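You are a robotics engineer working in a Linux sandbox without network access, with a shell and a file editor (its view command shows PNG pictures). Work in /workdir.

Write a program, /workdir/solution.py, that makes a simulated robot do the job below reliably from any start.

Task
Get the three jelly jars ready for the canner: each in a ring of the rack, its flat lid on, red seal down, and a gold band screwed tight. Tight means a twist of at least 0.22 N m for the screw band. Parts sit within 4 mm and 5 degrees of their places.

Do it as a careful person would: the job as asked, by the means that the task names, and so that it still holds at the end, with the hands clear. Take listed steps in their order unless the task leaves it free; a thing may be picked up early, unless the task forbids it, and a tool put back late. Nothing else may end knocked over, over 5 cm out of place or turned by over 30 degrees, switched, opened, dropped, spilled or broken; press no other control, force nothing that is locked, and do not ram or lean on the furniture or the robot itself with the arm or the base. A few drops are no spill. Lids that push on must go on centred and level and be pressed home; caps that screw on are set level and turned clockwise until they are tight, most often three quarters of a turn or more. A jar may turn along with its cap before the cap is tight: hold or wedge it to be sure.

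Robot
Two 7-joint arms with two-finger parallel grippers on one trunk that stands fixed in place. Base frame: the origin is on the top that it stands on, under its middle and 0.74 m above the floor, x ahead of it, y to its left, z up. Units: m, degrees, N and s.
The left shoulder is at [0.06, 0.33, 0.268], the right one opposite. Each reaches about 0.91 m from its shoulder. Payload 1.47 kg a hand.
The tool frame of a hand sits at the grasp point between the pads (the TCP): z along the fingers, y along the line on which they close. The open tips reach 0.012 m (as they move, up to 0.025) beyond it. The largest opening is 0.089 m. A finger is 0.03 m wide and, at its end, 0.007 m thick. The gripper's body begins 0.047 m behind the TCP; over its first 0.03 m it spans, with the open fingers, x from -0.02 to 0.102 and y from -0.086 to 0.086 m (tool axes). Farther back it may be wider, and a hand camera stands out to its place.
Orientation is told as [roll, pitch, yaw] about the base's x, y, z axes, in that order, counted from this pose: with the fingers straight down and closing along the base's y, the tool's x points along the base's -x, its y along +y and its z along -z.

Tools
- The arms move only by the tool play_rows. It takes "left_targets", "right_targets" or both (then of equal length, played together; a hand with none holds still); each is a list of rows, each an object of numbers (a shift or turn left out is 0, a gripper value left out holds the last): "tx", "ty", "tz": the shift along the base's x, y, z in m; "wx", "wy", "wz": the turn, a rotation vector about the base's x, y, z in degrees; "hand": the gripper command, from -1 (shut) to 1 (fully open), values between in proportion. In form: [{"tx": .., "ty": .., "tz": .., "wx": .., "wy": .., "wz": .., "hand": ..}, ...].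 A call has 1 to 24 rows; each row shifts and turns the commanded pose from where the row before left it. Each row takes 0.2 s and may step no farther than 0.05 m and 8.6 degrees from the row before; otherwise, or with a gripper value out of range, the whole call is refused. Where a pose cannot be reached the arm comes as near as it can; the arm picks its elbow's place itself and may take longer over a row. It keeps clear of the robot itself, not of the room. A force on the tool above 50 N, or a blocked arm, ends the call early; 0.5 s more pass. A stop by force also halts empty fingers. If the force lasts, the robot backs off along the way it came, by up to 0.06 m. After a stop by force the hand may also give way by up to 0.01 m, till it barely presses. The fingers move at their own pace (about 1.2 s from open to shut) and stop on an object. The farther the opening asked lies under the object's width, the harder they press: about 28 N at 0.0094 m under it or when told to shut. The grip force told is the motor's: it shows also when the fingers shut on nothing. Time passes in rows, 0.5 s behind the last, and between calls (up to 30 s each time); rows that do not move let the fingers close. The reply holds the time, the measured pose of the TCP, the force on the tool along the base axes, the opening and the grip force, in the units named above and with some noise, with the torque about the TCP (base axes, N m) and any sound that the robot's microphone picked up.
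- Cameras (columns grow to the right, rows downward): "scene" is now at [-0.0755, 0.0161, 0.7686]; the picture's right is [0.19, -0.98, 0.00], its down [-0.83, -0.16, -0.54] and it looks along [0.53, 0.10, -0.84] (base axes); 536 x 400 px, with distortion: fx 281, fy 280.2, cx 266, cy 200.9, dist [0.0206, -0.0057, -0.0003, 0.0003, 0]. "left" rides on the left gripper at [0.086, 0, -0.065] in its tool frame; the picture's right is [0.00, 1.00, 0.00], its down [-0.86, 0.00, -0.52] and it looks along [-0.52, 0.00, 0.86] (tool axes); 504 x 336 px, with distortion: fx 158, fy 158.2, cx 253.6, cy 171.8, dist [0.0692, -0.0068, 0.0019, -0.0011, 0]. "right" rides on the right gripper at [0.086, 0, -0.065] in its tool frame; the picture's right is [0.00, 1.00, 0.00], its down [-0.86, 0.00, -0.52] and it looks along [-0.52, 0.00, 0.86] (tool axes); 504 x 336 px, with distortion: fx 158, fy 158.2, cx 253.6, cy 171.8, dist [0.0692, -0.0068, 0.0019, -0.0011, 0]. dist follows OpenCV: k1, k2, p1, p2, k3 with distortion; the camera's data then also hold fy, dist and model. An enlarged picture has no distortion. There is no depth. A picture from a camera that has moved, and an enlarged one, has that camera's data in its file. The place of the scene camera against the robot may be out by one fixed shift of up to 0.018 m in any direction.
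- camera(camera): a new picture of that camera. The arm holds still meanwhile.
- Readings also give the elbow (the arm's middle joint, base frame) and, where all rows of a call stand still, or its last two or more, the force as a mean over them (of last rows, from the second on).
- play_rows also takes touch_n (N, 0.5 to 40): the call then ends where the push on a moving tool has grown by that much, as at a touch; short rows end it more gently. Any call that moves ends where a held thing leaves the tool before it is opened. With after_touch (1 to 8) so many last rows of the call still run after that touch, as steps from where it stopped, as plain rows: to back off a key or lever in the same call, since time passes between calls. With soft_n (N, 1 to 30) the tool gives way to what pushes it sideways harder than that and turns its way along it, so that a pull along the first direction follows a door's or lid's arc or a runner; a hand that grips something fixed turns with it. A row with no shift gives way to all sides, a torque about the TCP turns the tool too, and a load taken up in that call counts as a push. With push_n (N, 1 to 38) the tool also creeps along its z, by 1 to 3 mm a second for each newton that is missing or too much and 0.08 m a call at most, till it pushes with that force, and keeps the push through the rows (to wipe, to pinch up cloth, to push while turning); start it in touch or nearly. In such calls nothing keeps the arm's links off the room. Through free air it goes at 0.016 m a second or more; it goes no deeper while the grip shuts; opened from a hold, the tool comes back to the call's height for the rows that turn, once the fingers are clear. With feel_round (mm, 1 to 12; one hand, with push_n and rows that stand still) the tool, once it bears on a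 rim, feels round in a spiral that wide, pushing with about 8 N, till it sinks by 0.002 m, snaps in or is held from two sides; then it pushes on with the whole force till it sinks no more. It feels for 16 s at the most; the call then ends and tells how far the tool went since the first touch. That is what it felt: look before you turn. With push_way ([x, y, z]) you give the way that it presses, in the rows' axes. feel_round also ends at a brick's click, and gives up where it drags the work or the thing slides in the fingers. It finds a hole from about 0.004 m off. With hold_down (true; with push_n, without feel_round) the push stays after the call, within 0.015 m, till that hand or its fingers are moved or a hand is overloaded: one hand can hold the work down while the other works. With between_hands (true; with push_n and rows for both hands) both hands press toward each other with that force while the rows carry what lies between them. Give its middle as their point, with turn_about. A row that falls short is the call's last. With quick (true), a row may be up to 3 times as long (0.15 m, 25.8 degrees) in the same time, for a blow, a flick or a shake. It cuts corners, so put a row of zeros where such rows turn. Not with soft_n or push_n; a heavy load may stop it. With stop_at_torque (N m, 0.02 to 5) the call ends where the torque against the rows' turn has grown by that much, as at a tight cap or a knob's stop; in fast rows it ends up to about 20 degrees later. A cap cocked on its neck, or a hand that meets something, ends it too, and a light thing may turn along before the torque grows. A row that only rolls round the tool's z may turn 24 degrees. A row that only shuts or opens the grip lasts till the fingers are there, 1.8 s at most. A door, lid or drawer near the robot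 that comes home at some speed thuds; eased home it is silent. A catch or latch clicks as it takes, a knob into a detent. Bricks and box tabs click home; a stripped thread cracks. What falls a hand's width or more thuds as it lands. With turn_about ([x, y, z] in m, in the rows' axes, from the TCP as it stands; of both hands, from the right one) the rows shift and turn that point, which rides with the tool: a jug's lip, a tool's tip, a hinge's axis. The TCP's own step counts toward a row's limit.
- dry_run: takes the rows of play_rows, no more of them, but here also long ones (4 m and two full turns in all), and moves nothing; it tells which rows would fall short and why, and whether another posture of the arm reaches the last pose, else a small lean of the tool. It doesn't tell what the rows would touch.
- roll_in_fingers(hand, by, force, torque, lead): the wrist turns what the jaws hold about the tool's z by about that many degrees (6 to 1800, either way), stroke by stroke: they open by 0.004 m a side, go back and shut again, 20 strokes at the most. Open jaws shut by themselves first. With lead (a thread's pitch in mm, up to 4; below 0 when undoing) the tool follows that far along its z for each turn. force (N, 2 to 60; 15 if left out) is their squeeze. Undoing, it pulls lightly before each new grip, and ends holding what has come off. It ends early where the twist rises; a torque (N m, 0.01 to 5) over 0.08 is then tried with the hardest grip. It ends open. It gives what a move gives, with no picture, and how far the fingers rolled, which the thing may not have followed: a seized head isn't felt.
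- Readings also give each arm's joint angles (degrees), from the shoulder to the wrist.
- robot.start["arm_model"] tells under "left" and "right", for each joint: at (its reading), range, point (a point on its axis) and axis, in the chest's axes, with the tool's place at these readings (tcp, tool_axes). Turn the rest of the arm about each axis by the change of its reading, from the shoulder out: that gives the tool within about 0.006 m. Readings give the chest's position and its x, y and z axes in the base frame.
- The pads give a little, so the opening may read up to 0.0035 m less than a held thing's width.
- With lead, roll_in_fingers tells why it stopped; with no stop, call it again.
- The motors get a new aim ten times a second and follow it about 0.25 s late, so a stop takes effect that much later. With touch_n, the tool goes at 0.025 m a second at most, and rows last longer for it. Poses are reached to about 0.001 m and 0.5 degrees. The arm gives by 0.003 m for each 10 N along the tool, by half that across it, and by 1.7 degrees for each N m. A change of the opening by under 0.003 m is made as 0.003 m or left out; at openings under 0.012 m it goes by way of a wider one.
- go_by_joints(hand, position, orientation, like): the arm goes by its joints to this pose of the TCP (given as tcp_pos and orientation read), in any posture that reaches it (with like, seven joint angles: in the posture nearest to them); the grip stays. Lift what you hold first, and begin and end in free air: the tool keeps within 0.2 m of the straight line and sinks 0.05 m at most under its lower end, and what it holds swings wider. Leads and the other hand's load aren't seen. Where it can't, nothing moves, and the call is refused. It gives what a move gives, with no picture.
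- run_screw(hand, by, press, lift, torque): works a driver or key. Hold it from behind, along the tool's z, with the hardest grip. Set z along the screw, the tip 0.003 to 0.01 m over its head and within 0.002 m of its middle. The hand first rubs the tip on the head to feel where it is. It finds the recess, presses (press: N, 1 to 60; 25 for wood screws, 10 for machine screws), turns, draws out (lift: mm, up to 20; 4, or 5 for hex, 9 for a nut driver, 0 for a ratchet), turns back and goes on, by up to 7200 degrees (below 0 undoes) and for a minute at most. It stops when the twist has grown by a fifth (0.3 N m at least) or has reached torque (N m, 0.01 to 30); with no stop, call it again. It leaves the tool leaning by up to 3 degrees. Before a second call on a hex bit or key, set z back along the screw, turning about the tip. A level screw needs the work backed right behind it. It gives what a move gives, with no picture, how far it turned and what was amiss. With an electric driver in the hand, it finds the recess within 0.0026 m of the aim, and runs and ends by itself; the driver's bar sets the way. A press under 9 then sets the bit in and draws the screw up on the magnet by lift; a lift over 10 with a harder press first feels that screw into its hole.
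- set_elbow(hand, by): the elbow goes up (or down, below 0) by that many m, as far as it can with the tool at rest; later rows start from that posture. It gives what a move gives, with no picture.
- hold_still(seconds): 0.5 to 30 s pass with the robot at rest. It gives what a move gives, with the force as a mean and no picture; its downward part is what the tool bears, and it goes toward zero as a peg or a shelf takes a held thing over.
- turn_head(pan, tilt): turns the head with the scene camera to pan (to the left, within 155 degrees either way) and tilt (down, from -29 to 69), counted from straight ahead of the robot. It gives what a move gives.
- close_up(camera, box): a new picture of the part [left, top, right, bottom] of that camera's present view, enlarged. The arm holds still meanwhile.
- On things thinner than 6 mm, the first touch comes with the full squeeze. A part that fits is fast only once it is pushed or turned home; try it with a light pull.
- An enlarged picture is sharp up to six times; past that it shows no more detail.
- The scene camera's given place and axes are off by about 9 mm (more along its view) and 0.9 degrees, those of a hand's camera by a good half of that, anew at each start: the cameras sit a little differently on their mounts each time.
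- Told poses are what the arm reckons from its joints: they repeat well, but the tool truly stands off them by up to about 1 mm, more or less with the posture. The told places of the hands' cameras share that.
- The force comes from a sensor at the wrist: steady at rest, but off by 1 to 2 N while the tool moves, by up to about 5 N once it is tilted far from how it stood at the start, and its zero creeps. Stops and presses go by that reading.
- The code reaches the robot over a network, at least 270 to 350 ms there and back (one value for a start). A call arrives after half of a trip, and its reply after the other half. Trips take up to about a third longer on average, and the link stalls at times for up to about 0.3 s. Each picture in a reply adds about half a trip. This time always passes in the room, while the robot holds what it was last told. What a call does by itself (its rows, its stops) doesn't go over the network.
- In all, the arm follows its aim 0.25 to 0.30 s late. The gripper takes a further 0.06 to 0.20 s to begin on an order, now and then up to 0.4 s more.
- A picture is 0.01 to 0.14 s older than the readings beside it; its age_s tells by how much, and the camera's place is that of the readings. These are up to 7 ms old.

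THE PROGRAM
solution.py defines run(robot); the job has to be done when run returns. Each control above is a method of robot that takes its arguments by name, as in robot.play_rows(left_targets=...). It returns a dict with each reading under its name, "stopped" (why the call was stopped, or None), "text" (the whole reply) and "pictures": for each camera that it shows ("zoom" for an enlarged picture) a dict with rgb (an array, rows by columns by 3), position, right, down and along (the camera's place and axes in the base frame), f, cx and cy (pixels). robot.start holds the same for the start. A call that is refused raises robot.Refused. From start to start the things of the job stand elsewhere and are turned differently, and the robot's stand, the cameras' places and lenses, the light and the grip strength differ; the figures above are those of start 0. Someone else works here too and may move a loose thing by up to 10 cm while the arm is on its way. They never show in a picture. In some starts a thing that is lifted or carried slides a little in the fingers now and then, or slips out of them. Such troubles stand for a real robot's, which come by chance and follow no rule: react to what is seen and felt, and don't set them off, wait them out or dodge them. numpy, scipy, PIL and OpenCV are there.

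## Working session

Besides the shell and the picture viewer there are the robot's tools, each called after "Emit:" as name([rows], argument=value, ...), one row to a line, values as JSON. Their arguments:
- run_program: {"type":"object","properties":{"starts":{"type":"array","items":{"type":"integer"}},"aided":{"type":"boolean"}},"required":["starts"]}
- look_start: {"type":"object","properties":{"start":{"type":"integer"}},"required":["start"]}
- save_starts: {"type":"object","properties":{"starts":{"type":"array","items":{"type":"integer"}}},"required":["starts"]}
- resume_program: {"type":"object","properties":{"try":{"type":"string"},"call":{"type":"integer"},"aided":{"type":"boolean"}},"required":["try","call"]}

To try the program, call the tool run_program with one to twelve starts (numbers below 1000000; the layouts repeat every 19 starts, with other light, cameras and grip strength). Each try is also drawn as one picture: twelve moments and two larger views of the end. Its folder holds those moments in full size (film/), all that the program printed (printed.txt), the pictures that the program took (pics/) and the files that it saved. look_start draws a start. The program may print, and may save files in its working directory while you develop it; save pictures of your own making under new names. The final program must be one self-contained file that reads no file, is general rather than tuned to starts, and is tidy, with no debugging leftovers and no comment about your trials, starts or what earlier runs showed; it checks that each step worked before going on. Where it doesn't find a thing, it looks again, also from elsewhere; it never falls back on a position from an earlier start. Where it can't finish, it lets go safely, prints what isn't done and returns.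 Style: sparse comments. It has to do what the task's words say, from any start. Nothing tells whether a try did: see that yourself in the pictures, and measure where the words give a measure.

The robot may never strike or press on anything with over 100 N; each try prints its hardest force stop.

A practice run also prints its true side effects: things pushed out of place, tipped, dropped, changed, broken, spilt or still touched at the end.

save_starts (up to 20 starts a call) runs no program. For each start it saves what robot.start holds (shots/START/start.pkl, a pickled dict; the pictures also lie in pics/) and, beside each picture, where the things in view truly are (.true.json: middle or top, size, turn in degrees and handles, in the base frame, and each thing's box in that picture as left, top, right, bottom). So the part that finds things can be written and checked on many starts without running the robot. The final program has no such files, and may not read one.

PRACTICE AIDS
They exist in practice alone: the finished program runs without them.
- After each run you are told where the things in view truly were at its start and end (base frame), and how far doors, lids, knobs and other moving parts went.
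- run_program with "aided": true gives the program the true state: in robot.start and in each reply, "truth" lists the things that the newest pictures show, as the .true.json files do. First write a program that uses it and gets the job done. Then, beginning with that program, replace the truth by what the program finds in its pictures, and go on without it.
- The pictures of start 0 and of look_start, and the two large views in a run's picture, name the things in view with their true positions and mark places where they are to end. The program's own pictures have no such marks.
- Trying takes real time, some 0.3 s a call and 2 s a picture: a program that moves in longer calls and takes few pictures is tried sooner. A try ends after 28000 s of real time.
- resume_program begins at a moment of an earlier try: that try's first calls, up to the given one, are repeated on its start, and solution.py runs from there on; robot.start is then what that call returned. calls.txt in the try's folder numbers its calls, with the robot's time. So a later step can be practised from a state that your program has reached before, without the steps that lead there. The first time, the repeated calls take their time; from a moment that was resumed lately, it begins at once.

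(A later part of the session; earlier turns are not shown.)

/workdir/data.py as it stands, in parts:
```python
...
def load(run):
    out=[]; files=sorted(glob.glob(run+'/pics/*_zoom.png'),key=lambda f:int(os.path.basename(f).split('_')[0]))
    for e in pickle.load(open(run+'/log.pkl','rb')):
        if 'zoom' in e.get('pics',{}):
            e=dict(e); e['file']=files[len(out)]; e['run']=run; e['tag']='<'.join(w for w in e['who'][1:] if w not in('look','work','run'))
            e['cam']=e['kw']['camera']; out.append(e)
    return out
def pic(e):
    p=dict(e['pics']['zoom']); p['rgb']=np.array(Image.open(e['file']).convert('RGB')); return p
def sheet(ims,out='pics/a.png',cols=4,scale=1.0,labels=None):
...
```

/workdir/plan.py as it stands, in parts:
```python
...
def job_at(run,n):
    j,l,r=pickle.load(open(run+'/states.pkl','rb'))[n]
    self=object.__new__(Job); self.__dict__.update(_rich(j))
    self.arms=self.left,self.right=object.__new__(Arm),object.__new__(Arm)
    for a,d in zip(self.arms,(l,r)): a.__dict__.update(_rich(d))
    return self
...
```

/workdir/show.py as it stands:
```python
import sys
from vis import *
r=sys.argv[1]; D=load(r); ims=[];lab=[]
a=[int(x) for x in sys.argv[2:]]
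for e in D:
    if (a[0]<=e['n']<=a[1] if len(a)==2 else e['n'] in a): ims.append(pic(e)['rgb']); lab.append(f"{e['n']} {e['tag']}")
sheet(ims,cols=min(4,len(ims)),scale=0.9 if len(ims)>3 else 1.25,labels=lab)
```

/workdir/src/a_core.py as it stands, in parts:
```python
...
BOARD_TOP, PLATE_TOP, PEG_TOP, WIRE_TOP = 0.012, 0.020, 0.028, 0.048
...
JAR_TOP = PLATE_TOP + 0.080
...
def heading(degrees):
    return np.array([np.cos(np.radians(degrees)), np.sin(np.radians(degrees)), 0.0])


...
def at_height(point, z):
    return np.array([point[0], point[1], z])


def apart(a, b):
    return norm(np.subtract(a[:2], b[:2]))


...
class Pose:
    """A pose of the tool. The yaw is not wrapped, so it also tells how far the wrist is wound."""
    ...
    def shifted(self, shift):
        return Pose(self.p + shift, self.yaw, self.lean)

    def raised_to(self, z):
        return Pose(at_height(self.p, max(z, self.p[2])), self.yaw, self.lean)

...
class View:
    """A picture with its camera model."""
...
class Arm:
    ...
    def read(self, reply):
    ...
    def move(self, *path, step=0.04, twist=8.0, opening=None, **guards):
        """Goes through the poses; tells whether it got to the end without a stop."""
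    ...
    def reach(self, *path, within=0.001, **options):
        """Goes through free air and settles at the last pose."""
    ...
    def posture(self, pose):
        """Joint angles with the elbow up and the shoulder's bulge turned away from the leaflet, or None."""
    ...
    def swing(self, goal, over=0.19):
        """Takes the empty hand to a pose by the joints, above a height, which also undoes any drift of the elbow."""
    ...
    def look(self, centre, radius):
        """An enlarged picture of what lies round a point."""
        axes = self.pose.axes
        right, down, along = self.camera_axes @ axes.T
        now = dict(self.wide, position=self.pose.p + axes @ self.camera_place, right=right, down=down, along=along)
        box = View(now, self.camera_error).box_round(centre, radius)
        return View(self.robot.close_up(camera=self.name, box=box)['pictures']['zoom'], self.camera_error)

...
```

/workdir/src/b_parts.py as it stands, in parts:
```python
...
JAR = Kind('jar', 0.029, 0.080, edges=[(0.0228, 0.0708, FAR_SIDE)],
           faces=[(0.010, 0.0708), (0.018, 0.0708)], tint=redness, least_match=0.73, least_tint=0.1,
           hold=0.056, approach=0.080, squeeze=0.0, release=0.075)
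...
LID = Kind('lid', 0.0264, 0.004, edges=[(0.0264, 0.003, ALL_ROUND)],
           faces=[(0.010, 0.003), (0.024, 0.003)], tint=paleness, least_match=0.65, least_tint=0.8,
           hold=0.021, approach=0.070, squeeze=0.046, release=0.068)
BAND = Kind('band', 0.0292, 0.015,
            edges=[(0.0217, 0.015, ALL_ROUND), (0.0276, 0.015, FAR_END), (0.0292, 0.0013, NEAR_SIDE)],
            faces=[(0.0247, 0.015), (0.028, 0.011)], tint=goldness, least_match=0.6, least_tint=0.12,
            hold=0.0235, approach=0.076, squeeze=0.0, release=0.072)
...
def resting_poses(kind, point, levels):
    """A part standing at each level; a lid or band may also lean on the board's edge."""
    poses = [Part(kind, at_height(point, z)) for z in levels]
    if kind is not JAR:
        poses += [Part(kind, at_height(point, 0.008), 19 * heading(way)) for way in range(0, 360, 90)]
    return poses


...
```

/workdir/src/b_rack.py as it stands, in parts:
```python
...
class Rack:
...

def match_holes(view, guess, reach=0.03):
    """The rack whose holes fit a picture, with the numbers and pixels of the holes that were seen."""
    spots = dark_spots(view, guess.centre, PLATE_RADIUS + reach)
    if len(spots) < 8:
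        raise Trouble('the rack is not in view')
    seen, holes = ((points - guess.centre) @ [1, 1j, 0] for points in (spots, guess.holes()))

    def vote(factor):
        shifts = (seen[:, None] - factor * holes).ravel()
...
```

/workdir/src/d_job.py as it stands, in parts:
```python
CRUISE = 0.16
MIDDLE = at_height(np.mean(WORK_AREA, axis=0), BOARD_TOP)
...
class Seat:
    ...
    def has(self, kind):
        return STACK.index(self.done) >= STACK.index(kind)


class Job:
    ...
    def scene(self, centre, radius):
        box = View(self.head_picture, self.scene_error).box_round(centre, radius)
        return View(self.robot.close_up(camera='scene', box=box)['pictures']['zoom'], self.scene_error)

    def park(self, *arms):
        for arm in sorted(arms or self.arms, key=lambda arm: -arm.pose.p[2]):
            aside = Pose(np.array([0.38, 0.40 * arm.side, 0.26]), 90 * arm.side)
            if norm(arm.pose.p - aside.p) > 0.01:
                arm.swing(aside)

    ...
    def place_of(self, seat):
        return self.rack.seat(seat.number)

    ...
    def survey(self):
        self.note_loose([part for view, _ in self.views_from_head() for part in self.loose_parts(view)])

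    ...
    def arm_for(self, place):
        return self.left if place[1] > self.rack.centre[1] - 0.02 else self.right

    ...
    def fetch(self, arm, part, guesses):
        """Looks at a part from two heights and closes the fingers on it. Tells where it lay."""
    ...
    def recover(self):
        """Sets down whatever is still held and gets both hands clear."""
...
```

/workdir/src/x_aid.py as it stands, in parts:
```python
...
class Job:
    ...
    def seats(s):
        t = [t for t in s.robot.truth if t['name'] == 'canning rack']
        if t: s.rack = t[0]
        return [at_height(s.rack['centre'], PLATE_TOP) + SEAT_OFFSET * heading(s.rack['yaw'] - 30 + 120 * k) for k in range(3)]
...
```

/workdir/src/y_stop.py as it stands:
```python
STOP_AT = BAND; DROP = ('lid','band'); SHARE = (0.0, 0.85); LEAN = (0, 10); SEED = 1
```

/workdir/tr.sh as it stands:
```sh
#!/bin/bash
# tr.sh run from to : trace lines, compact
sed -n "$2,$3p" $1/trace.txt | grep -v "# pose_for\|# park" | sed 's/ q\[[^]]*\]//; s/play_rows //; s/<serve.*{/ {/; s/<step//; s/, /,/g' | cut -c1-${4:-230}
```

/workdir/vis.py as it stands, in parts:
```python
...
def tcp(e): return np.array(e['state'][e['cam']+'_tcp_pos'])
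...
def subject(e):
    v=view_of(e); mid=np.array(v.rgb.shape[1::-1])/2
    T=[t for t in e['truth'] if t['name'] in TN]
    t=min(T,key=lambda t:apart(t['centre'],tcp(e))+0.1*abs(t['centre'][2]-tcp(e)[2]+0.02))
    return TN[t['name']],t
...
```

```bash
cd /workdir && cat > src/z_stats.py <<'P'
_step4 = Job.step
def _stats(self, seats):
    import random
    if not all(s.has(JAR) for s in self.seats): return _step4(self, seats)
    rng = random.Random(int(abs(self.scene_error[0]) * 1e7) + SEED)
    self.survey()
    todo = [p for p in self.loose if p.kind is LID][::-1] + [p for p in self.loose if p.kind is BAND]
    for k, part in enumerate(todo):
        kind, arm = part.kind, self.arm_for(part.foot)
        try:
            self.park(); self.scene(MIDDLE, 0.36); before = SPY.truth
            self.fetch(arm, part, resting_poses(kind, part.foot, [BOARD_TOP, 0] + [PEG_TOP] * (kind is LID)))
            goal = self.place_of(self.seats[k % 3]); z = JAR_TOP + 0.014 + kind.hold
            arm.reach(arm.pose.raised_to(z), step=0.02, within=0.003)
            share = rng.uniform(0.05, 0.9); way = at_height(goal - arm.pose.p, 0)
            lean = arm.pose.lean + rng.uniform(0, 12) * heading(rng.uniform(0, 360))
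            arm.reach(Pose(arm.pose.p + share * way - 0.02 * way / norm(way), arm.pose.yaw, lean), step=0.02, within=0.003)
            p = arm.pose.p
            arm.move(arm.pose.shifted(0.04 * way / norm(way)), step=0.012, opening=0.075)
            arm.read(self.robot.hold_still(seconds=2)); arm.carrying = None
            self.park(); self.scene(MIDDLE, 0.36)
            t = [t for t in SPY.truth if kind.name in t['name'] and all(norm(np.subtract(t['centre'], u['centre'])) > 0.004 for u in before)]
            print('drop', kind.name, p[:2].round(2), '->', [(u['centre'], u['tilt']) for u in t], SPY.n)
            if t and t[0]['centre'][0] < 0.62 and t[0]['centre'][2] > -0.01:
                c = np.array(t[0]['centre']); arm = self.arm_for(c)
                pose = Pose(at_height(c, CRUISE), rng.choice((70, 150, 230)) * arm.side)
                arm.swing(pose); arm.reach(pose, within=0.003); arm.look(c, 0.08)
                if apart(c, self.rack.centre) > 0.16:
                    arm.reach(Pose(at_height(c, c[2] + 0.05), pose.yaw), within=0.003); arm.look(c, 0.055)
        except Trouble as e:
            print('skip', kind.name, e); self.recover()
    self.survey()
    raise KeyboardInterrupt
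Job.step = _stats
_run2 = run
def run(robot):
    with suppress(KeyboardInterrupt): _run2(robot)
P
./build.sh a_core.py b_parts.py b_rack.py b_toppled.py d_job.py y_stop.py z_dbg.py z_stats.py
cat > t4.py <<'P'
from plan import *
j=job_at('runs/028_start4',sorted(pickle.load(open('runs/028_start4/states.pkl','rb')))[2])
for x,z in ((0.40,0.26),(0.46,0.26),(0.5,0.3)):
  for arm in j.arms:
    for yaw in (0,45,90,135,180,225):
        pose=Pose(np.array([x,0.02*arm.side,z]),yaw*arm.side,np.array([-90.*arm.side,0,0]))
        q=arm.posture(pose)
        print(x,z,arm.name,yaw,None if q is None else q.round())
P
python3 t4.py
```

```text
0.4 0.26 left 0 [ 106. -113. -100.  149.  -62.   22. -136.]
0.4 0.26 left 45 None
0.4 0.26 left 90 [  45.   -1.  -33.  147.  100.   83. -146.]
0.4 0.26 left 135 [  45.   -1.  -33.  147.  100.   83. -101.]
0.4 0.26 left 180 [ 45.  -1. -33. 147. 100.  83. -56.]
0.4 0.26 left 225 [ 45.  -1. -33. 147. 100.  83. -11.]
0.4 0.26 right 0 [ 106. -113. -100.  149.  -62.   22. -136.]
0.4 0.26 right 45 None
0.4 0.26 right 90 [  45.   -1.  -33.  147.  100.   83. -146.]
0.4 0.26 right 135 [  45.   -1.  -33.  147.  100.   83. -101.]
0.4 0.26 right 180 [ 45.  -1. -33. 147. 100.  83. -56.]
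0.4 0.26 right 225 [ 45.  -1. -33. 147. 100.  83. -11.]
0.46 0.26 left 0 [ 113. -112.  -94.  139.  -52.   25. -144.]
0.46 0.26 left 45 None
0.46 0.26 left 90 [  45.   10.  -36.  135.  101.   89. -143.]
0.46 0.26 left 135 [ 45.  10. -36. 135. 101.  89. -98.]
0.46 0.26 left 180 [ 45.  10. -36. 135. 101.  89. -53.]
0.46 0.26 left 225 [ 45.  10. -36. 135. 101.  89.  -8.]
0.46 0.26 right 0 [ 113. -113.  -94.  138.  -52.   25. -143.]
0.46 0.26 right 45 None
0.46 0.26 right 90 [  45.   10.  -36.  135.  101.   89. -143.]
0.46 0.26 right 135 [ 45.  10. -36. 135. 101.  89. -98.]
0.46 0.26 right 180 [ 45.  10. -36. 135. 101.  89. -53.]
0.46 0.26 right 225 [ 45.  10. -36. 135. 101.  89.  -8.]
0.5 0.3 left 0 [ 117.  -90.  -87.  134.   -5.   19. -172.]
0.5 0.3 left 45 [  81.   41.  -83.  129.  121.  117. -172.]
0.5 0.3 left 90 [  45.   12.  -38.  127.  100.   90. -136.]
0.5 0.3 left 135 [ 45.  12. -38. 127. 100.  90. -91.]
0.5 0.3 left 180 [ 45.  12. -38. 127. 100.  90. -46.]
0.5 0.3 left 225 [ 45.  12. -38. 127. 100.  90.  -1.]
0.5 0.3 right 0 [ 117.  -90.  -87.  134.   -5.   19. -172.]
0.5 0.3 right 45 [  81.   41.  -83.  129.  121.  117. -172.]
0.5 0.3 right 90 [  45.   12.  -38.  127.  100.   90. -136.]
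0.5 0.3 right 135 [ 45.  12. -38. 127. 100.  90. -91.]
0.5 0.3 right 180 [ 45.  12. -38. 127. 100.  90. -46.]
0.5 0.3 right 225 [ 45.  12. -38. 127. 100.  90.  -1.]
```

Emit:
run_program(starts=[29,30,31,32,33,34], aided=true)

```text
start 29: the program ran to its end; ended at 383 s after 212 calls; force stops 0; side effects: none; picture: runs/030_start29/film.png
truly, at the start (base frame, m): jelly jar middle [0.341, -0.125, 0.052], turned 142.0 degrees; flat lid middle [0.485, 0.175, 0.03], turned 90.0 degrees; jelly jar middle [0.366, -0.271, 0.052], turned -99.0 degrees; flat lid middle [0.485, 0.243, 0.03], turned 90.0 degrees; jelly jar middle [0.51, -0.137, 0.052], turned -144.0 degrees; flat lid middle [0.485, 0.311, 0.03], turned 90.0 degrees; screw band middle [0.347, 0.176, 0.02], turned 30.0 degrees; screw band middle [0.441, 0.386, 0.008], turned -86.0 degrees; screw band middle [0.35, 0.323, 0.02], turned -94.0 degrees; leaflet middle [0.168, 0.013, 0.133], turned 90.0 degrees; canning rack middle [0.4, 0.025, 0.03], turned 90.0 degrees; parts board middle [0.43, 0.025, 0.014], turned 90.0 degrees
truly, at the end (base frame, m): jelly jar middle [0.426, 0.072, 0.06], turned 142.0 degrees; flat lid middle [0.468, 0.123, 0.014], turned 93.0 degrees; jelly jar middle [0.427, -0.02, 0.06], turned -179.0 degrees; flat lid middle [0.508, 0.237, 0.023], turned 160.0 degrees; jelly jar middle [0.347, 0.026, 0.06], turned -144.0 degrees; flat lid middle [0.425, 0.195, 0.014], turned -92.0 degrees; screw band middle [0.343, 0.176, 0.02], turned 33.0 degrees; screw band middle [0.459, 0.142, 0.023], turned 58.0 degrees; screw band middle [0.355, 0.251, 0.02], turned -92.0 degrees; canning rack middle [0.4, 0.025, 0.03], turned 90.0 degrees
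drop lid [0.47 0.24] -> [([0.508, 0.237, 0.023], 26), ([0.425, 0.195, 0.014], 180)] 116
skip lid a lid is no longer where it was seen
drop lid [0.47 0.13] -> [([0.467, 0.123, 0.014], 0)] 147
drop band [0.34 0.18] -> [] 167
drop band [0.35 0.25] -> [([0.355, 0.251, 0.02], 0)] 182
drop band [0.43 0.09] -> [([0.459, 0.142, 0.023], 173)] 204

start 30: the program ran to its end; ended at 416 s after 233 calls; force stops 0; side effects: none; picture: runs/030_start30/film.png
truly, at the start (base frame, m): jelly jar middle [0.293, -0.238, 0.052], turned 103.0 degrees; flat lid middle [0.485, 0.175, 0.03], turned 90.0 degrees; jelly jar middle [0.409, -0.27, 0.052], turned -161.0 degrees; flat lid middle [0.485, 0.243, 0.03], turned 90.0 degrees; jelly jar middle [0.342, -0.126, 0.052], turned 101.0 degrees; flat lid middle [0.485, 0.311, 0.03], turned 90.0 degrees; screw band middle [0.356, 0.16, 0.02], turned 88.0 degrees; screw band middle [0.293, 0.288, 0.02], turned -68.0 degrees; screw band middle [0.405, 0.323, 0.02], turned 144.0 degrees; canning rack middle [0.4, 0.025, 0.03], turned 90.0 degrees; parts board middle [0.43, 0.025, 0.014], turned 90.0 degrees; leaflet middle [0.17, 0.025, 0.133], turned 90.0 degrees
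truly, at the end (base frame, m): jelly jar middle [0.293, -0.238, 0.052], turned 103.0 degrees; flat lid middle [0.485, 0.175, 0.03], turned 90.0 degrees; jelly jar middle [0.409, -0.27, 0.052], turned -161.0 degrees; flat lid middle [0.485, 0.243, 0.03], turned 90.0 degrees; jelly jar middle [0.342, -0.126, 0.052], turned 101.0 degrees; flat lid middle [0.485, 0.311, 0.03], turned 90.0 degrees; screw band middle [0.356, 0.16, 0.02], turned 88.0 degrees; screw band middle [0.293, 0.288, 0.02], turned -68.0 degrees; screw band middle [0.405, 0.323, 0.02], turned 144.0 degrees; canning rack middle [0.4, 0.025, 0.03], turned 90.0 degrees
Setback: the rack is not in view.
Setback: the rack is not in view.
Setback: the rack is not in view.
Setback: the rack is not in view.
Setback: the rack is not in view.
Setback: the rack is not in view.
Setback: the rack is not in view.
Setback: the rack is not in view.
Setback: the rack is not in view.
Setback: the rack is not in view.
Setback: the rack is not in view.
Setback: the rack is not in view.
Setback: the rack is not in view.
Setback: the rack is not in view.
Setback: the rack is not in view.
Setback: the rack is not in view.
Setback: the rack is not in view.
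Setback: the rack is not in view.
Setback: the rack is not in view.
Setback: the rack is not in view.
Setback: the rack is not in view.
Not done: ring 1 still needs: jar, lid, band; ring 2 still needs: jar, lid, band; ring 3 still needs: jar, lid, band.

start 31: the program ran to its end; ended at 376 s after 208 calls; force stops 0; side effects: none; picture: runs/030_start31/film.png
truly, at the start (base frame, m): jelly jar middle [0.36, -0.135, 0.052], turned 78.0 degrees; flat lid middle [0.485, 0.175, 0.03], turned 90.0 degrees; jelly jar middle [0.294, -0.248, 0.052], turned 158.0 degrees; flat lid middle [0.485, 0.243, 0.03], turned 90.0 degrees; jelly jar middle [0.527, -0.248, 0.052], turned -25.0 degrees; flat lid middle [0.485, 0.311, 0.03], turned 90.0 degrees; screw band middle [0.574, 0.033, 0.02], turned 119.0 degrees; screw band middle [0.383, 0.389, 0.008], turned -83.0 degrees; screw band middle [0.385, 0.311, 0.02], turned 90.0 degrees; canning rack middle [0.4, 0.025, 0.03], turned 90.0 degrees; parts board middle [0.43, 0.025, 0.014], turned 90.0 degrees; leaflet middle [0.162, 0.036, 0.133], turned 90.0 degrees
truly, at the end (base frame, m): jelly jar middle [0.427, 0.072, 0.06], turned 78.0 degrees; flat lid middle [0.49, 0.009, 0.021], turned -74.0 degrees; jelly jar middle [0.347, 0.026, 0.06], turned 157.0 degrees; flat lid middle [0.445, 0.217, 0.018], turned 153.0 degrees; jelly jar middle [0.425, -0.019, 0.06], turned 55.0 degrees; flat lid middle [0.424, 0.207, 0.014], turned 93.0 degrees; screw band middle [0.574, 0.034, 0.02], turned 113.0 degrees; screw band middle [0.368, 0.215, 0.02], turned -79.0 degrees; screw band middle [0.425, 0.146, 0.02], turned 88.0 degrees; canning rack middle [0.399, 0.025, 0.03], turned 90.0 degrees
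drop lid [0.47 0.24] -> [([0.445, 0.217, 0.018], 180), ([0.424, 0.207, 0.014], 0)] 115
skip lid a lid is no longer where it was seen
drop lid [0.45 0.06] -> [([0.489, 0.009, 0.021], 163)] 143
drop band [0.41 0.15] -> [([0.425, 0.146, 0.02], 0)] 163
drop band [0.37 0.22] -> [([0.368, 0.215, 0.02], 0)] 183
drop band [0.57 0.03] -> [] 205

start 32: the program ran to its end; ended at 400 s after 218 calls; force stops 0; side effects: jelly band on the floor; picture: runs/030_start32/film.png
truly, at the start (base frame, m): jelly jar middle [0.348, -0.285, 0.052], turned -39.0 degrees; flat lid middle [0.485, 0.175, 0.03], turned 90.0 degrees; jelly jar middle [0.449, -0.12, 0.052], turned -144.0 degrees; flat lid middle [0.485, 0.243, 0.03], turned 90.0 degrees; jelly jar middle [0.498, -0.23, 0.052], turned 131.0 degrees; flat lid middle [0.485, 0.311, 0.03], turned 90.0 degrees; screw band middle [0.573, 0.32, 0.02], turned 164.0 degrees; screw band middle [0.4, 0.264, 0.02], turned -45.0 degrees; screw band middle [0.295, 0.286, 0.02], turned -108.0 degrees; canning rack middle [0.4, 0.025, 0.03], turned 90.0 degrees; parts board middle [0.43, 0.025, 0.014], turned 90.0 degrees; leaflet middle [0.17, 0.025, 0.133], turned 90.0 degrees
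truly, at the end (base frame, m): jelly jar middle [0.428, -0.02, 0.06], turned 41.0 degrees; flat lid middle [0.363, 0.064, 0.045], turned 157.0 degrees; jelly jar middle [0.427, 0.072, 0.06], turned -143.0 degrees; flat lid middle [0.507, 0.061, 0.018], turned 77.0 degrees; jelly jar middle [0.348, 0.026, 0.06], turned 131.0 degrees; flat lid middle [0.438, 0.132, 0.017], turned 100.0 degrees; screw band middle [1.796, 1.38, -0.711], turned -144.0 degrees; screw band middle [0.416, 0.14, 0.025], turned -41.0 degrees; screw band middle [0.324, 0.149, 0.02], turned -106.0 degrees; canning rack middle [0.4, 0.025, 0.03], turned 90.0 degrees
drop lid [0.44 0.14] -> [([0.438, 0.132, 0.017], 8)] 115
drop lid [0.39 0.07] -> [([0.362, 0.064, 0.045], 112)] 135
drop lid [0.45 0.08] -> [([0.507, 0.061, 0.018], 171)] 155
drop band [0.41 0.17] -> [([0.416, 0.14, 0.025], 10)] 175
drop band [0.32 0.15] -> [([0.324, 0.149, 0.02], 0)] 195
drop band [0.57 0.31] -> [([1.688, 1.3, -0.711], 90)] 215

start 33: the program ran to its end; ended at 400 s after 227 calls; force stops 0; side effects: none; picture: runs/030_start33/film.png
truly, at the start (base frame, m): jelly jar middle [0.319, -0.144, 0.052], turned 95.0 degrees; flat lid middle [0.485, 0.175, 0.03], turned 90.0 degrees; jelly jar middle [0.369, -0.283, 0.052], turned -2.0 degrees; flat lid middle [0.485, 0.243, 0.03], turned 90.0 degrees; jelly jar middle [0.533, -0.227, 0.052], turned -170.0 degrees; flat lid middle [0.485, 0.311, 0.03], turned 90.0 degrees; screw band middle [0.55, 0.058, 0.02], turned 58.0 degrees; screw band middle [0.293, 0.304, 0.02], turned -60.0 degrees; screw band middle [0.364, 0.401, 0.008], turned -143.0 degrees; canning rack middle [0.4, 0.025, 0.03], turned 90.0 degrees; parts board middle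 [0.43, 0.025, 0.014], turned 90.0 degrees; leaflet middle [0.162, -0.02, 0.133], turned 89.0 degrees
truly, at the end (base frame, m): jelly jar middle [0.428, 0.07, 0.06], turned 94.0 degrees; flat lid middle [0.474, 0.131, 0.018], turned 107.0 degrees; jelly jar middle [0.349, 0.024, 0.06], turned -3.0 degrees; flat lid middle [0.445, 0.175, 0.014], turned 92.0 degrees; jelly jar middle [0.428, -0.023, 0.06], turned 110.0 degrees; flat lid middle [0.475, 0.129, 0.014], turned 99.0 degrees; screw band middle [0.543, 0.055, 0.02], turned 59.0 degrees; screw band middle [0.298, 0.271, 0.02], turned -57.0 degrees; screw band middle [0.394, 0.213, 0.02], turned -140.0 degrees; canning rack middle [0.401, 0.025, 0.03], turned 90.0 degrees
drop lid [0.45 0.13] -> [([0.476, 0.131, 0.014], 0)] 115
drop lid [0.47 0.15] -> [([0.472, 0.134, 0.018], 0)] 135
drop lid [0.45 0.18] -> [([0.445, 0.175, 0.014], 0)] 155
drop band [0.39 0.22] -> [([0.394, 0.213, 0.02], 0)] 175
drop band [0.31 0.28] -> [([0.298, 0.271, 0.02], 0)] 197
drop band [0.56 0.06] -> [([0.543, 0.055, 0.02], 0)] 219

start 34: the program ran to its end; ended at 407 s after 226 calls; force stops 0; side effects: none; picture: runs/030_start34/film.png
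truly, at the start (base frame, m): jelly jar middle [0.335, -0.265, 0.052], turned -70.0 degrees; flat lid middle [0.485, 0.175, 0.03], turned 90.0 degrees; jelly jar middle [0.494, -0.261, 0.052], turned 153.0 degrees; flat lid middle [0.485, 0.243, 0.03], turned 90.0 degrees; jelly jar middle [0.384, -0.158, 0.052], turned -24.0 degrees; flat lid middle [0.485, 0.311, 0.03], turned 90.0 degrees; screw band middle [0.411, 0.182, 0.02], turned 12.0 degrees; screw band middle [0.296, 0.29, 0.02], turned 7.0 degrees; screw band middle [0.378, 0.399, 0.008], turned -84.0 degrees; canning rack middle [0.4, 0.025, 0.03], turned 90.0 degrees; parts board middle [0.43, 0.025, 0.014], turned 90.0 degrees; leaflet middle [0.17, 0.025, 0.133], turned 90.0 degrees
truly, at the end (base frame, m): 
Setback: the right arm was stopped: stopped in row 5 (right hand): the held thing left the tool; the commanded pose is now the measured one.
drop lid [0.45 0.18] -> [([0.497, 0.182, 0.028], 38), ([0.485, 0.248, 0.03], 0), ([0.534, 0.211, 0.014], 0)] 133
drop lid [0.48 0.24] -> [([0.487, 0.203, 0.028], 147)] 155
skip lid a lid is no longer where it was seen
drop band [0.41 0.19] -> [([0.405, 0.197, 0.02], 0)] 186
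drop band [0.38 0.4 ] -> [] 208
drop band [0.38 0.1 ] -> [] 223
```

```bash
cd /workdir && ./tr.sh runs/030_start30 1 32 200; python3 show.py runs/030_start30 1 22
```

```text
   # STEP at call 0 [(None,False),(None,False),(None,False)]
1 go_by_joints swing<park<views_from_head<find_rack  t2.2 l [0.3798,0.4003,0.2598] [-0.2,0.0,89.9] F[0.1,-0.2,0.0] T[0.02,0.01,0.0] w0.0888 g0.1  
2 go_by_joints swing<park<views_from_head<find_rack  t4.6 r [0.3796,-0.4004,0.2597] [-0.1,-0.2,-90.1] F[0.0,-0.1,-0.3] T[0.02,0.0,0.0] w0.0888 g0.1  
3 close_up scene<views_from_head<find_rack<get_bearings 
4 close_up scene<find_rack<get_bearings 
5 go_by_joints swing<get_bearings<_stats  t8.3 l [0.4216,0.0717,0.189] [0.2,0.0,49.9] F[-0.1,0.2,0.0] T[-0.02,0.0,-0.01] w0.0888 g0.0  
6 close_up look<get_bearings<_stats 
7 go_by_joints swing<get_bearings<_stats  t11.3 l [0.4588,0.0529,0.19] [0.2,-0.1,120.0] F[0.3,-0.5,0.2] T[0.06,0.03,0.0] w0.0888 g0.1  
8 close_up look<get_bearings<_stats 
9 go_by_joints swing<get_bearings<_stats  t14.5 l [0.3847,0.0502,0.19] [0.2,0.0,-169.7] F[-0.2,0.1,-0.1] T[-0.01,-0.03,-0.01] w0.0888 g0.1  
10 close_up look<get_bearings<_stats 
11 go_by_joints swing<get_bearings<_stats  t17.5 l [0.4471,0.0042,0.1893] [0.0,0.0,-99.9] F[-0.2,0.1,0.0] T[-0.02,-0.03,-0.01] w0.0888 g0.1  
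12 close_up look<get_bearings<_stats 
   # get_bearings TROUBLE the rack is not in view
   # recover -> None
   # STEP at call 12 [(None,False),(None,False),(None,False)]
13 go_by_joints swing<park<views_from_head<find_rack  t23.0 l [0.3797,0.4006,0.2601] [-0.1,-0.1,90.0] F[0.1,0.0,-0.1] T[0.0,0.0,0.0] w0.0888 g0.1  
14 close_up scene<views_from_head<find_rack<get_bearings 
15 close_up scene<find_rack<get_bearings 
16 go_by_joints swing<get_bearings<_stats  t27.4 l [0.4168,0.071,0.1897] [0.0,0.1,59.9] F[0.0,0.0,0.0] T[0.0,0.0,0.0] w0.0888 g0.0  
17 close_up look<get_bearings<_stats 
18 go_by_joints swing<get_bearings<_stats  t31.2 l [0.456,0.0572,0.1898] [0.2,-0.1,129.8] F[0.0,-0.2,-0.2] T[0.02,0.01,0.0] w0.0888 g0.1  
19 close_up look<get_bearings<_stats 
20 go_by_joints swing<get_bearings<_stats  t34.5 l [0.3829,0.0413,0.1904] [0.2,0.1,-160.2] F[-0.2,0.0,0.0] T[-0.01,-0.03,0.0] w0.0888 g0.1  
21 close_up look<get_bearings<_stats 
22 go_by_joints swing<get_bearings<_stats  t37.4 l [0.4528,0.0079,0.1898] [-0.1,0.0,-90.0] F[0.0,-0.2,0.0] T[0.02,0.0,-0.01] w0.0888 g0.0  
23 close_up look<get_bearings<_stats 
   # get_bearings TROUBLE the rack is not in view
   # recover -> None
   # STEP at call 23 [(None,False),(None,False),(None,False)]
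```

View /workdir/pics/a.png

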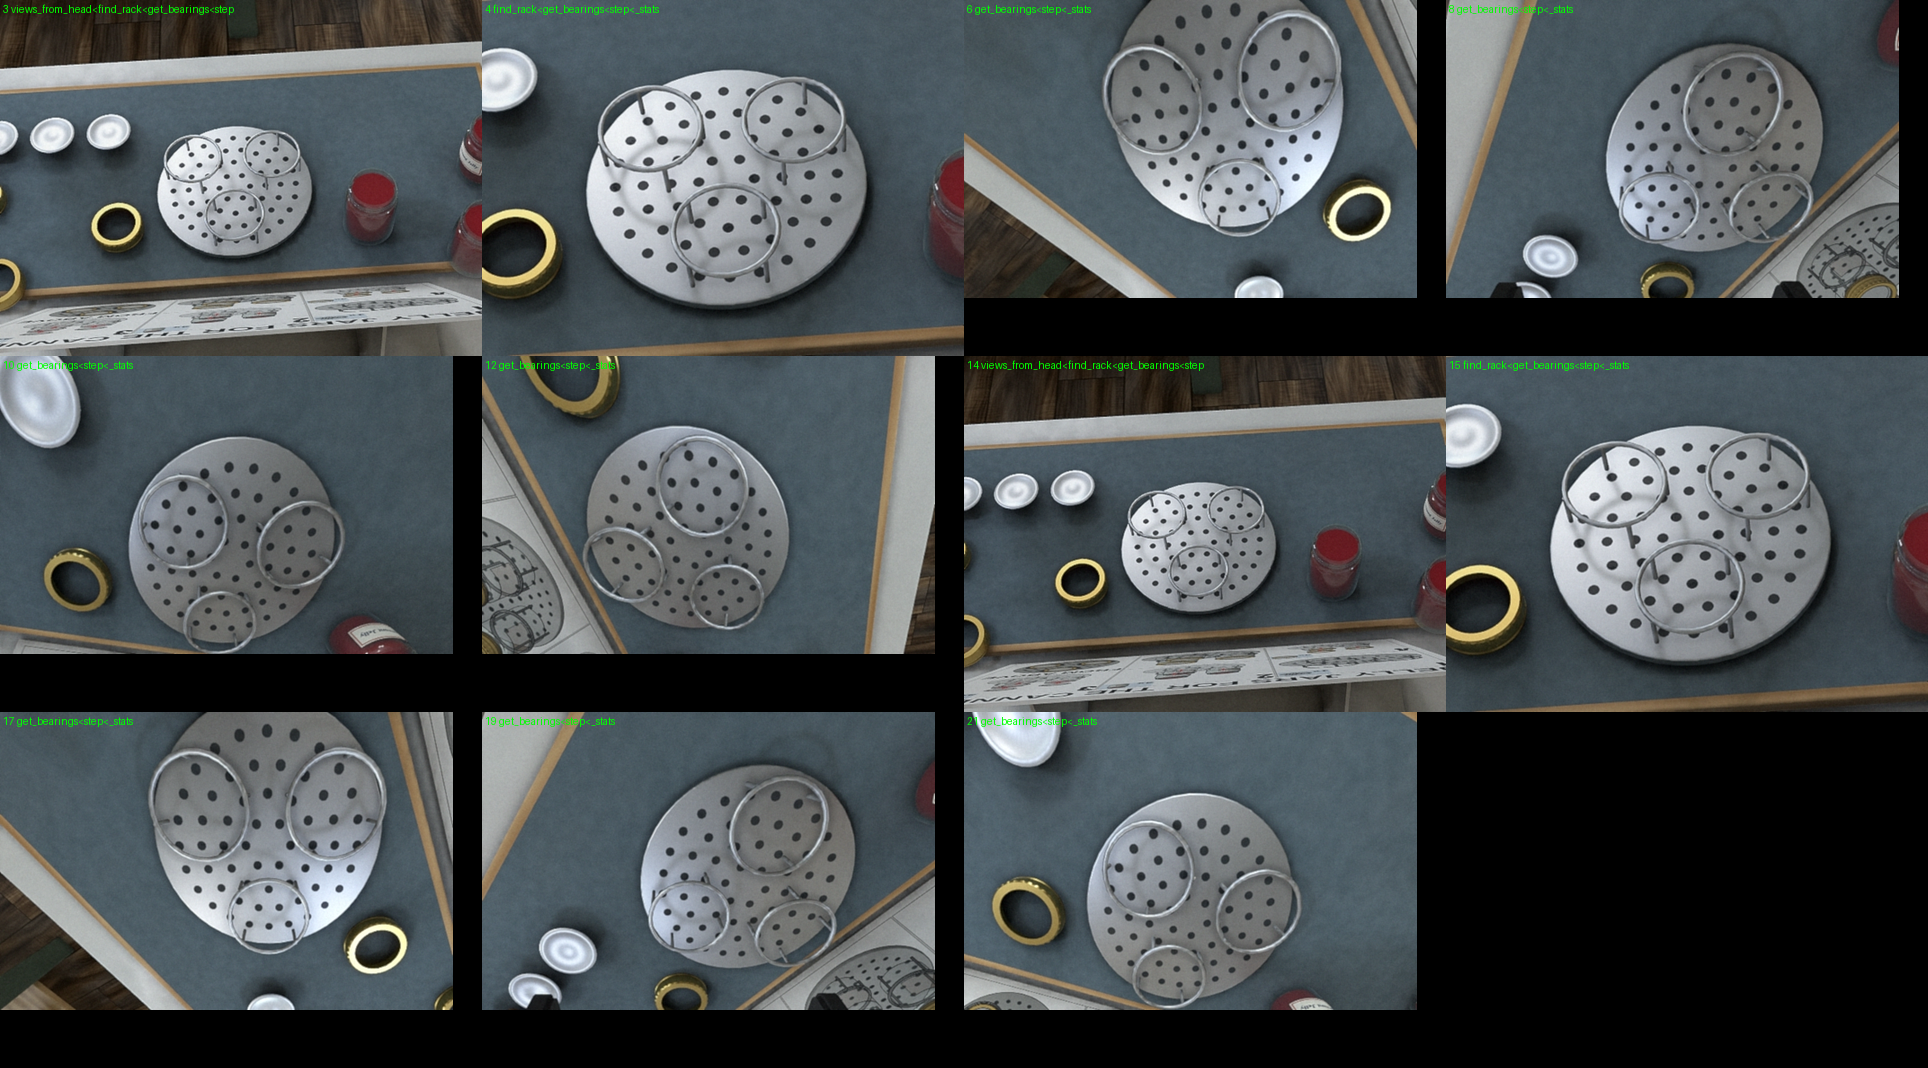

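```bash
cd /workdir && cat > t3.py <<'P'
from vis import *
import sys,time
for run in sorted(glob.glob('runs/0[23]*')):
    if not os.path.exists(run+'/log.pkl'): continue
    try: D=load(run)
    except Exception: continue
    D=[e for e in D if 'get_bearings' in e['tag']]
    if len(D)<6 or run[5:8] not in ('022','029','030'): continue
    v=View(pic(D[0])); r=match_holes(v,Rack(np.array([0.445,0.025,PLATE_TOP]),0),reach=0.16)[0]
    r=match_holes(View(pic(D[1])),r)[0]
    out=[]
    for e in D[2:6]:
        q,n,_=match_holes(View(pic(e)),r,reach=0.07); out.append((round(apart(q.centre,r.centre)*1000),len(n)))
    print(run,(r.centre[:2]-[0.4,0.025]).round(3),out)
P
time python3 t3.py
```

```text
runs/022_start11 [ 0.017 -0.014] [(15, 46), (21, 44), (27, 47), (28, 48)]
runs/022_start12 [-0.007  0.007] [(11, 49), (11, 47), (11, 46), (10, 48)]
runs/022_start13 [ 0.017 -0.009] [(24, 46), (25, 43), (20, 46), (14, 50)]
runs/022_start15 [0.014 0.004] [(20, 46), (19, 41), (12, 48), (9, 50)]
runs/022_start16 [ 0.014 -0.006] [(9, 44), (18, 44), (23, 46), (20, 50)]
runs/022_start7 [ 0.023 -0.008] [(22, 46), (28, 44), (27, 44), (25, 50)]
runs/029_start19 [ 0.002 -0.019] [(22, 42), (27, 43), (24, 46), (16, 47)]
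runs/029_start20 [0.008 0.015] [(16, 49), (15, 47), (16, 48), (17, 50)]
runs/029_start21 [ 0.008 -0.008] [(9, 48), (10, 45), (13, 47), (15, 49)]
runs/029_start22 [ 0.002 -0.018] [(15, 43), (18, 45), (20, 44), (22, 47)]
runs/029_start23 [-0.01   0.019] [(25, 48), (30, 48), (28, 48), (18, 50)]
runs/029_start24 [0.009 0.002] [(11, 47), (10, 42), (9, 48), (8, 50)]
runs/029_start25 [ 0.015 -0.011] [(17, 46), (23, 45), (26, 47), (21, 48)]
runs/029_start26 [0.012 0.011] [(18, 48), (14, 44), (15, 48), (20, 49)]
runs/029_start27 [ 0.    -0.004] [(5, 49), (6, 47), (5, 48), (5, 49)]
runs/029_start28 [0.027 0.001] [(25, 44), (28, 42), (30, 44), (26, 50)]
runs/030_start29 [ 0.016 -0.009] [(27, 45), (26, 43), (20, 46), (11, 49)]
runs/030_start30 [0.033 0.013] [(40, 45), (41, 44), (34, 47), (30, 48)]
runs/030_start31 [-0.003 -0.005] [(7, 45), (6, 47), (4, 45), (5, 47)]
runs/030_start32 [ 0.008 -0.018] [(22, 41), (22, 46), (20, 46), (18, 46)]
runs/030_start33 [-0.002  0.001] [(6, 47), (2, 49), (6, 48), (9, 48)]
runs/030_start34 [ 0.    -0.012] [(10, 46), (14, 45), (17, 45), (14, 47)]
real	0m39.200s
user	0m36.563s
sys	0m2.540s
```

```bash
cd /workdir && sed -i 's/def match_holes(view, guess, reach=0.03):/def match_holes(view, guess, reach=0.08):/' src/b_rack.py && cat > t3.py <<'P'
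from vis import *
ims=[];lab=[]
for run in sorted(glob.glob('runs/030_*')):
    for e in load(run):
        if e['cam']!='scene' and e['tag'].startswith('_stats'):
            k,t=subject(e)
            if t['tilt']>4 and tcp(e)[2]>0.15 or t['tilt']>160: ims.append(pic(e)['rgb']); lab.append(f"{run[-2:]} {e['n']} {k} {t['tilt']} z{t['centre'][2]}")
sheet(ims,cols=4,scale=0.85,labels=lab)
P
python3 t3.py
```

```text
Traceback (most recent call last):
  File "/workdir/t3.py", line 6, in <module>
    k,t=subject(e)
        ~~~~~~~^^^
  File "/workdir/vis.py", line 13, in subject
    v=view_of(e); mid=np.array(v.rgb.shape[1::-1])/2
  File "/workdir/vis.py", line 9, in view_of
    def view_of(e): return View(pic(e),CAMS[e['run'],e['cam']] if e['cam']!='scene' else np.zeros(6))
                                       ~~~~^^^^^^^^^^^^^^^^^^^
KeyError: ('runs/030_start29', 'left')
```

View /workdir/pics/a.png

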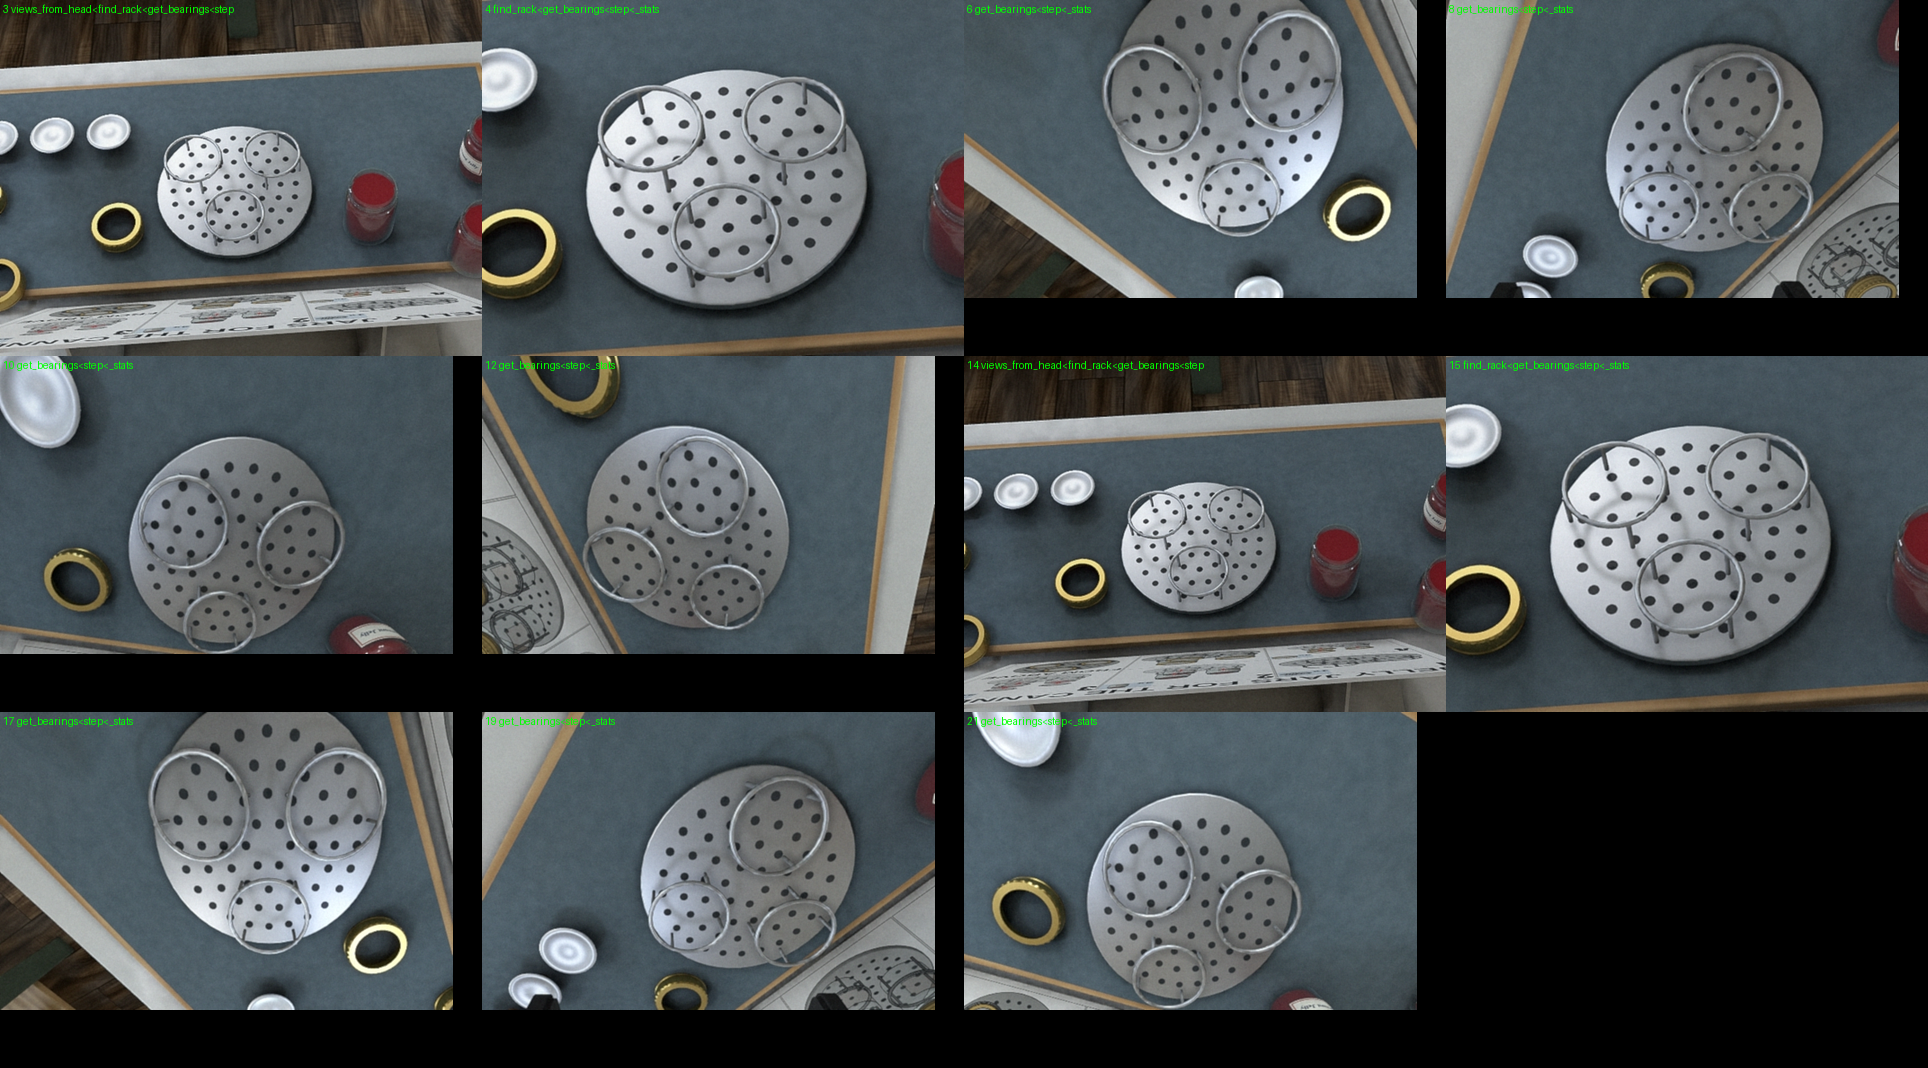

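```bash
cd /workdir && sed -i 's/    v=view_of(e); mid=np.array(v.rgb.shape\[1::-1\])\/2/    pass/' vis.py && python3 t3.py && python3 -c "
from PIL import Image; print(Image.open('pics/a.png').size)"
```

```text
(1712, 846)
```

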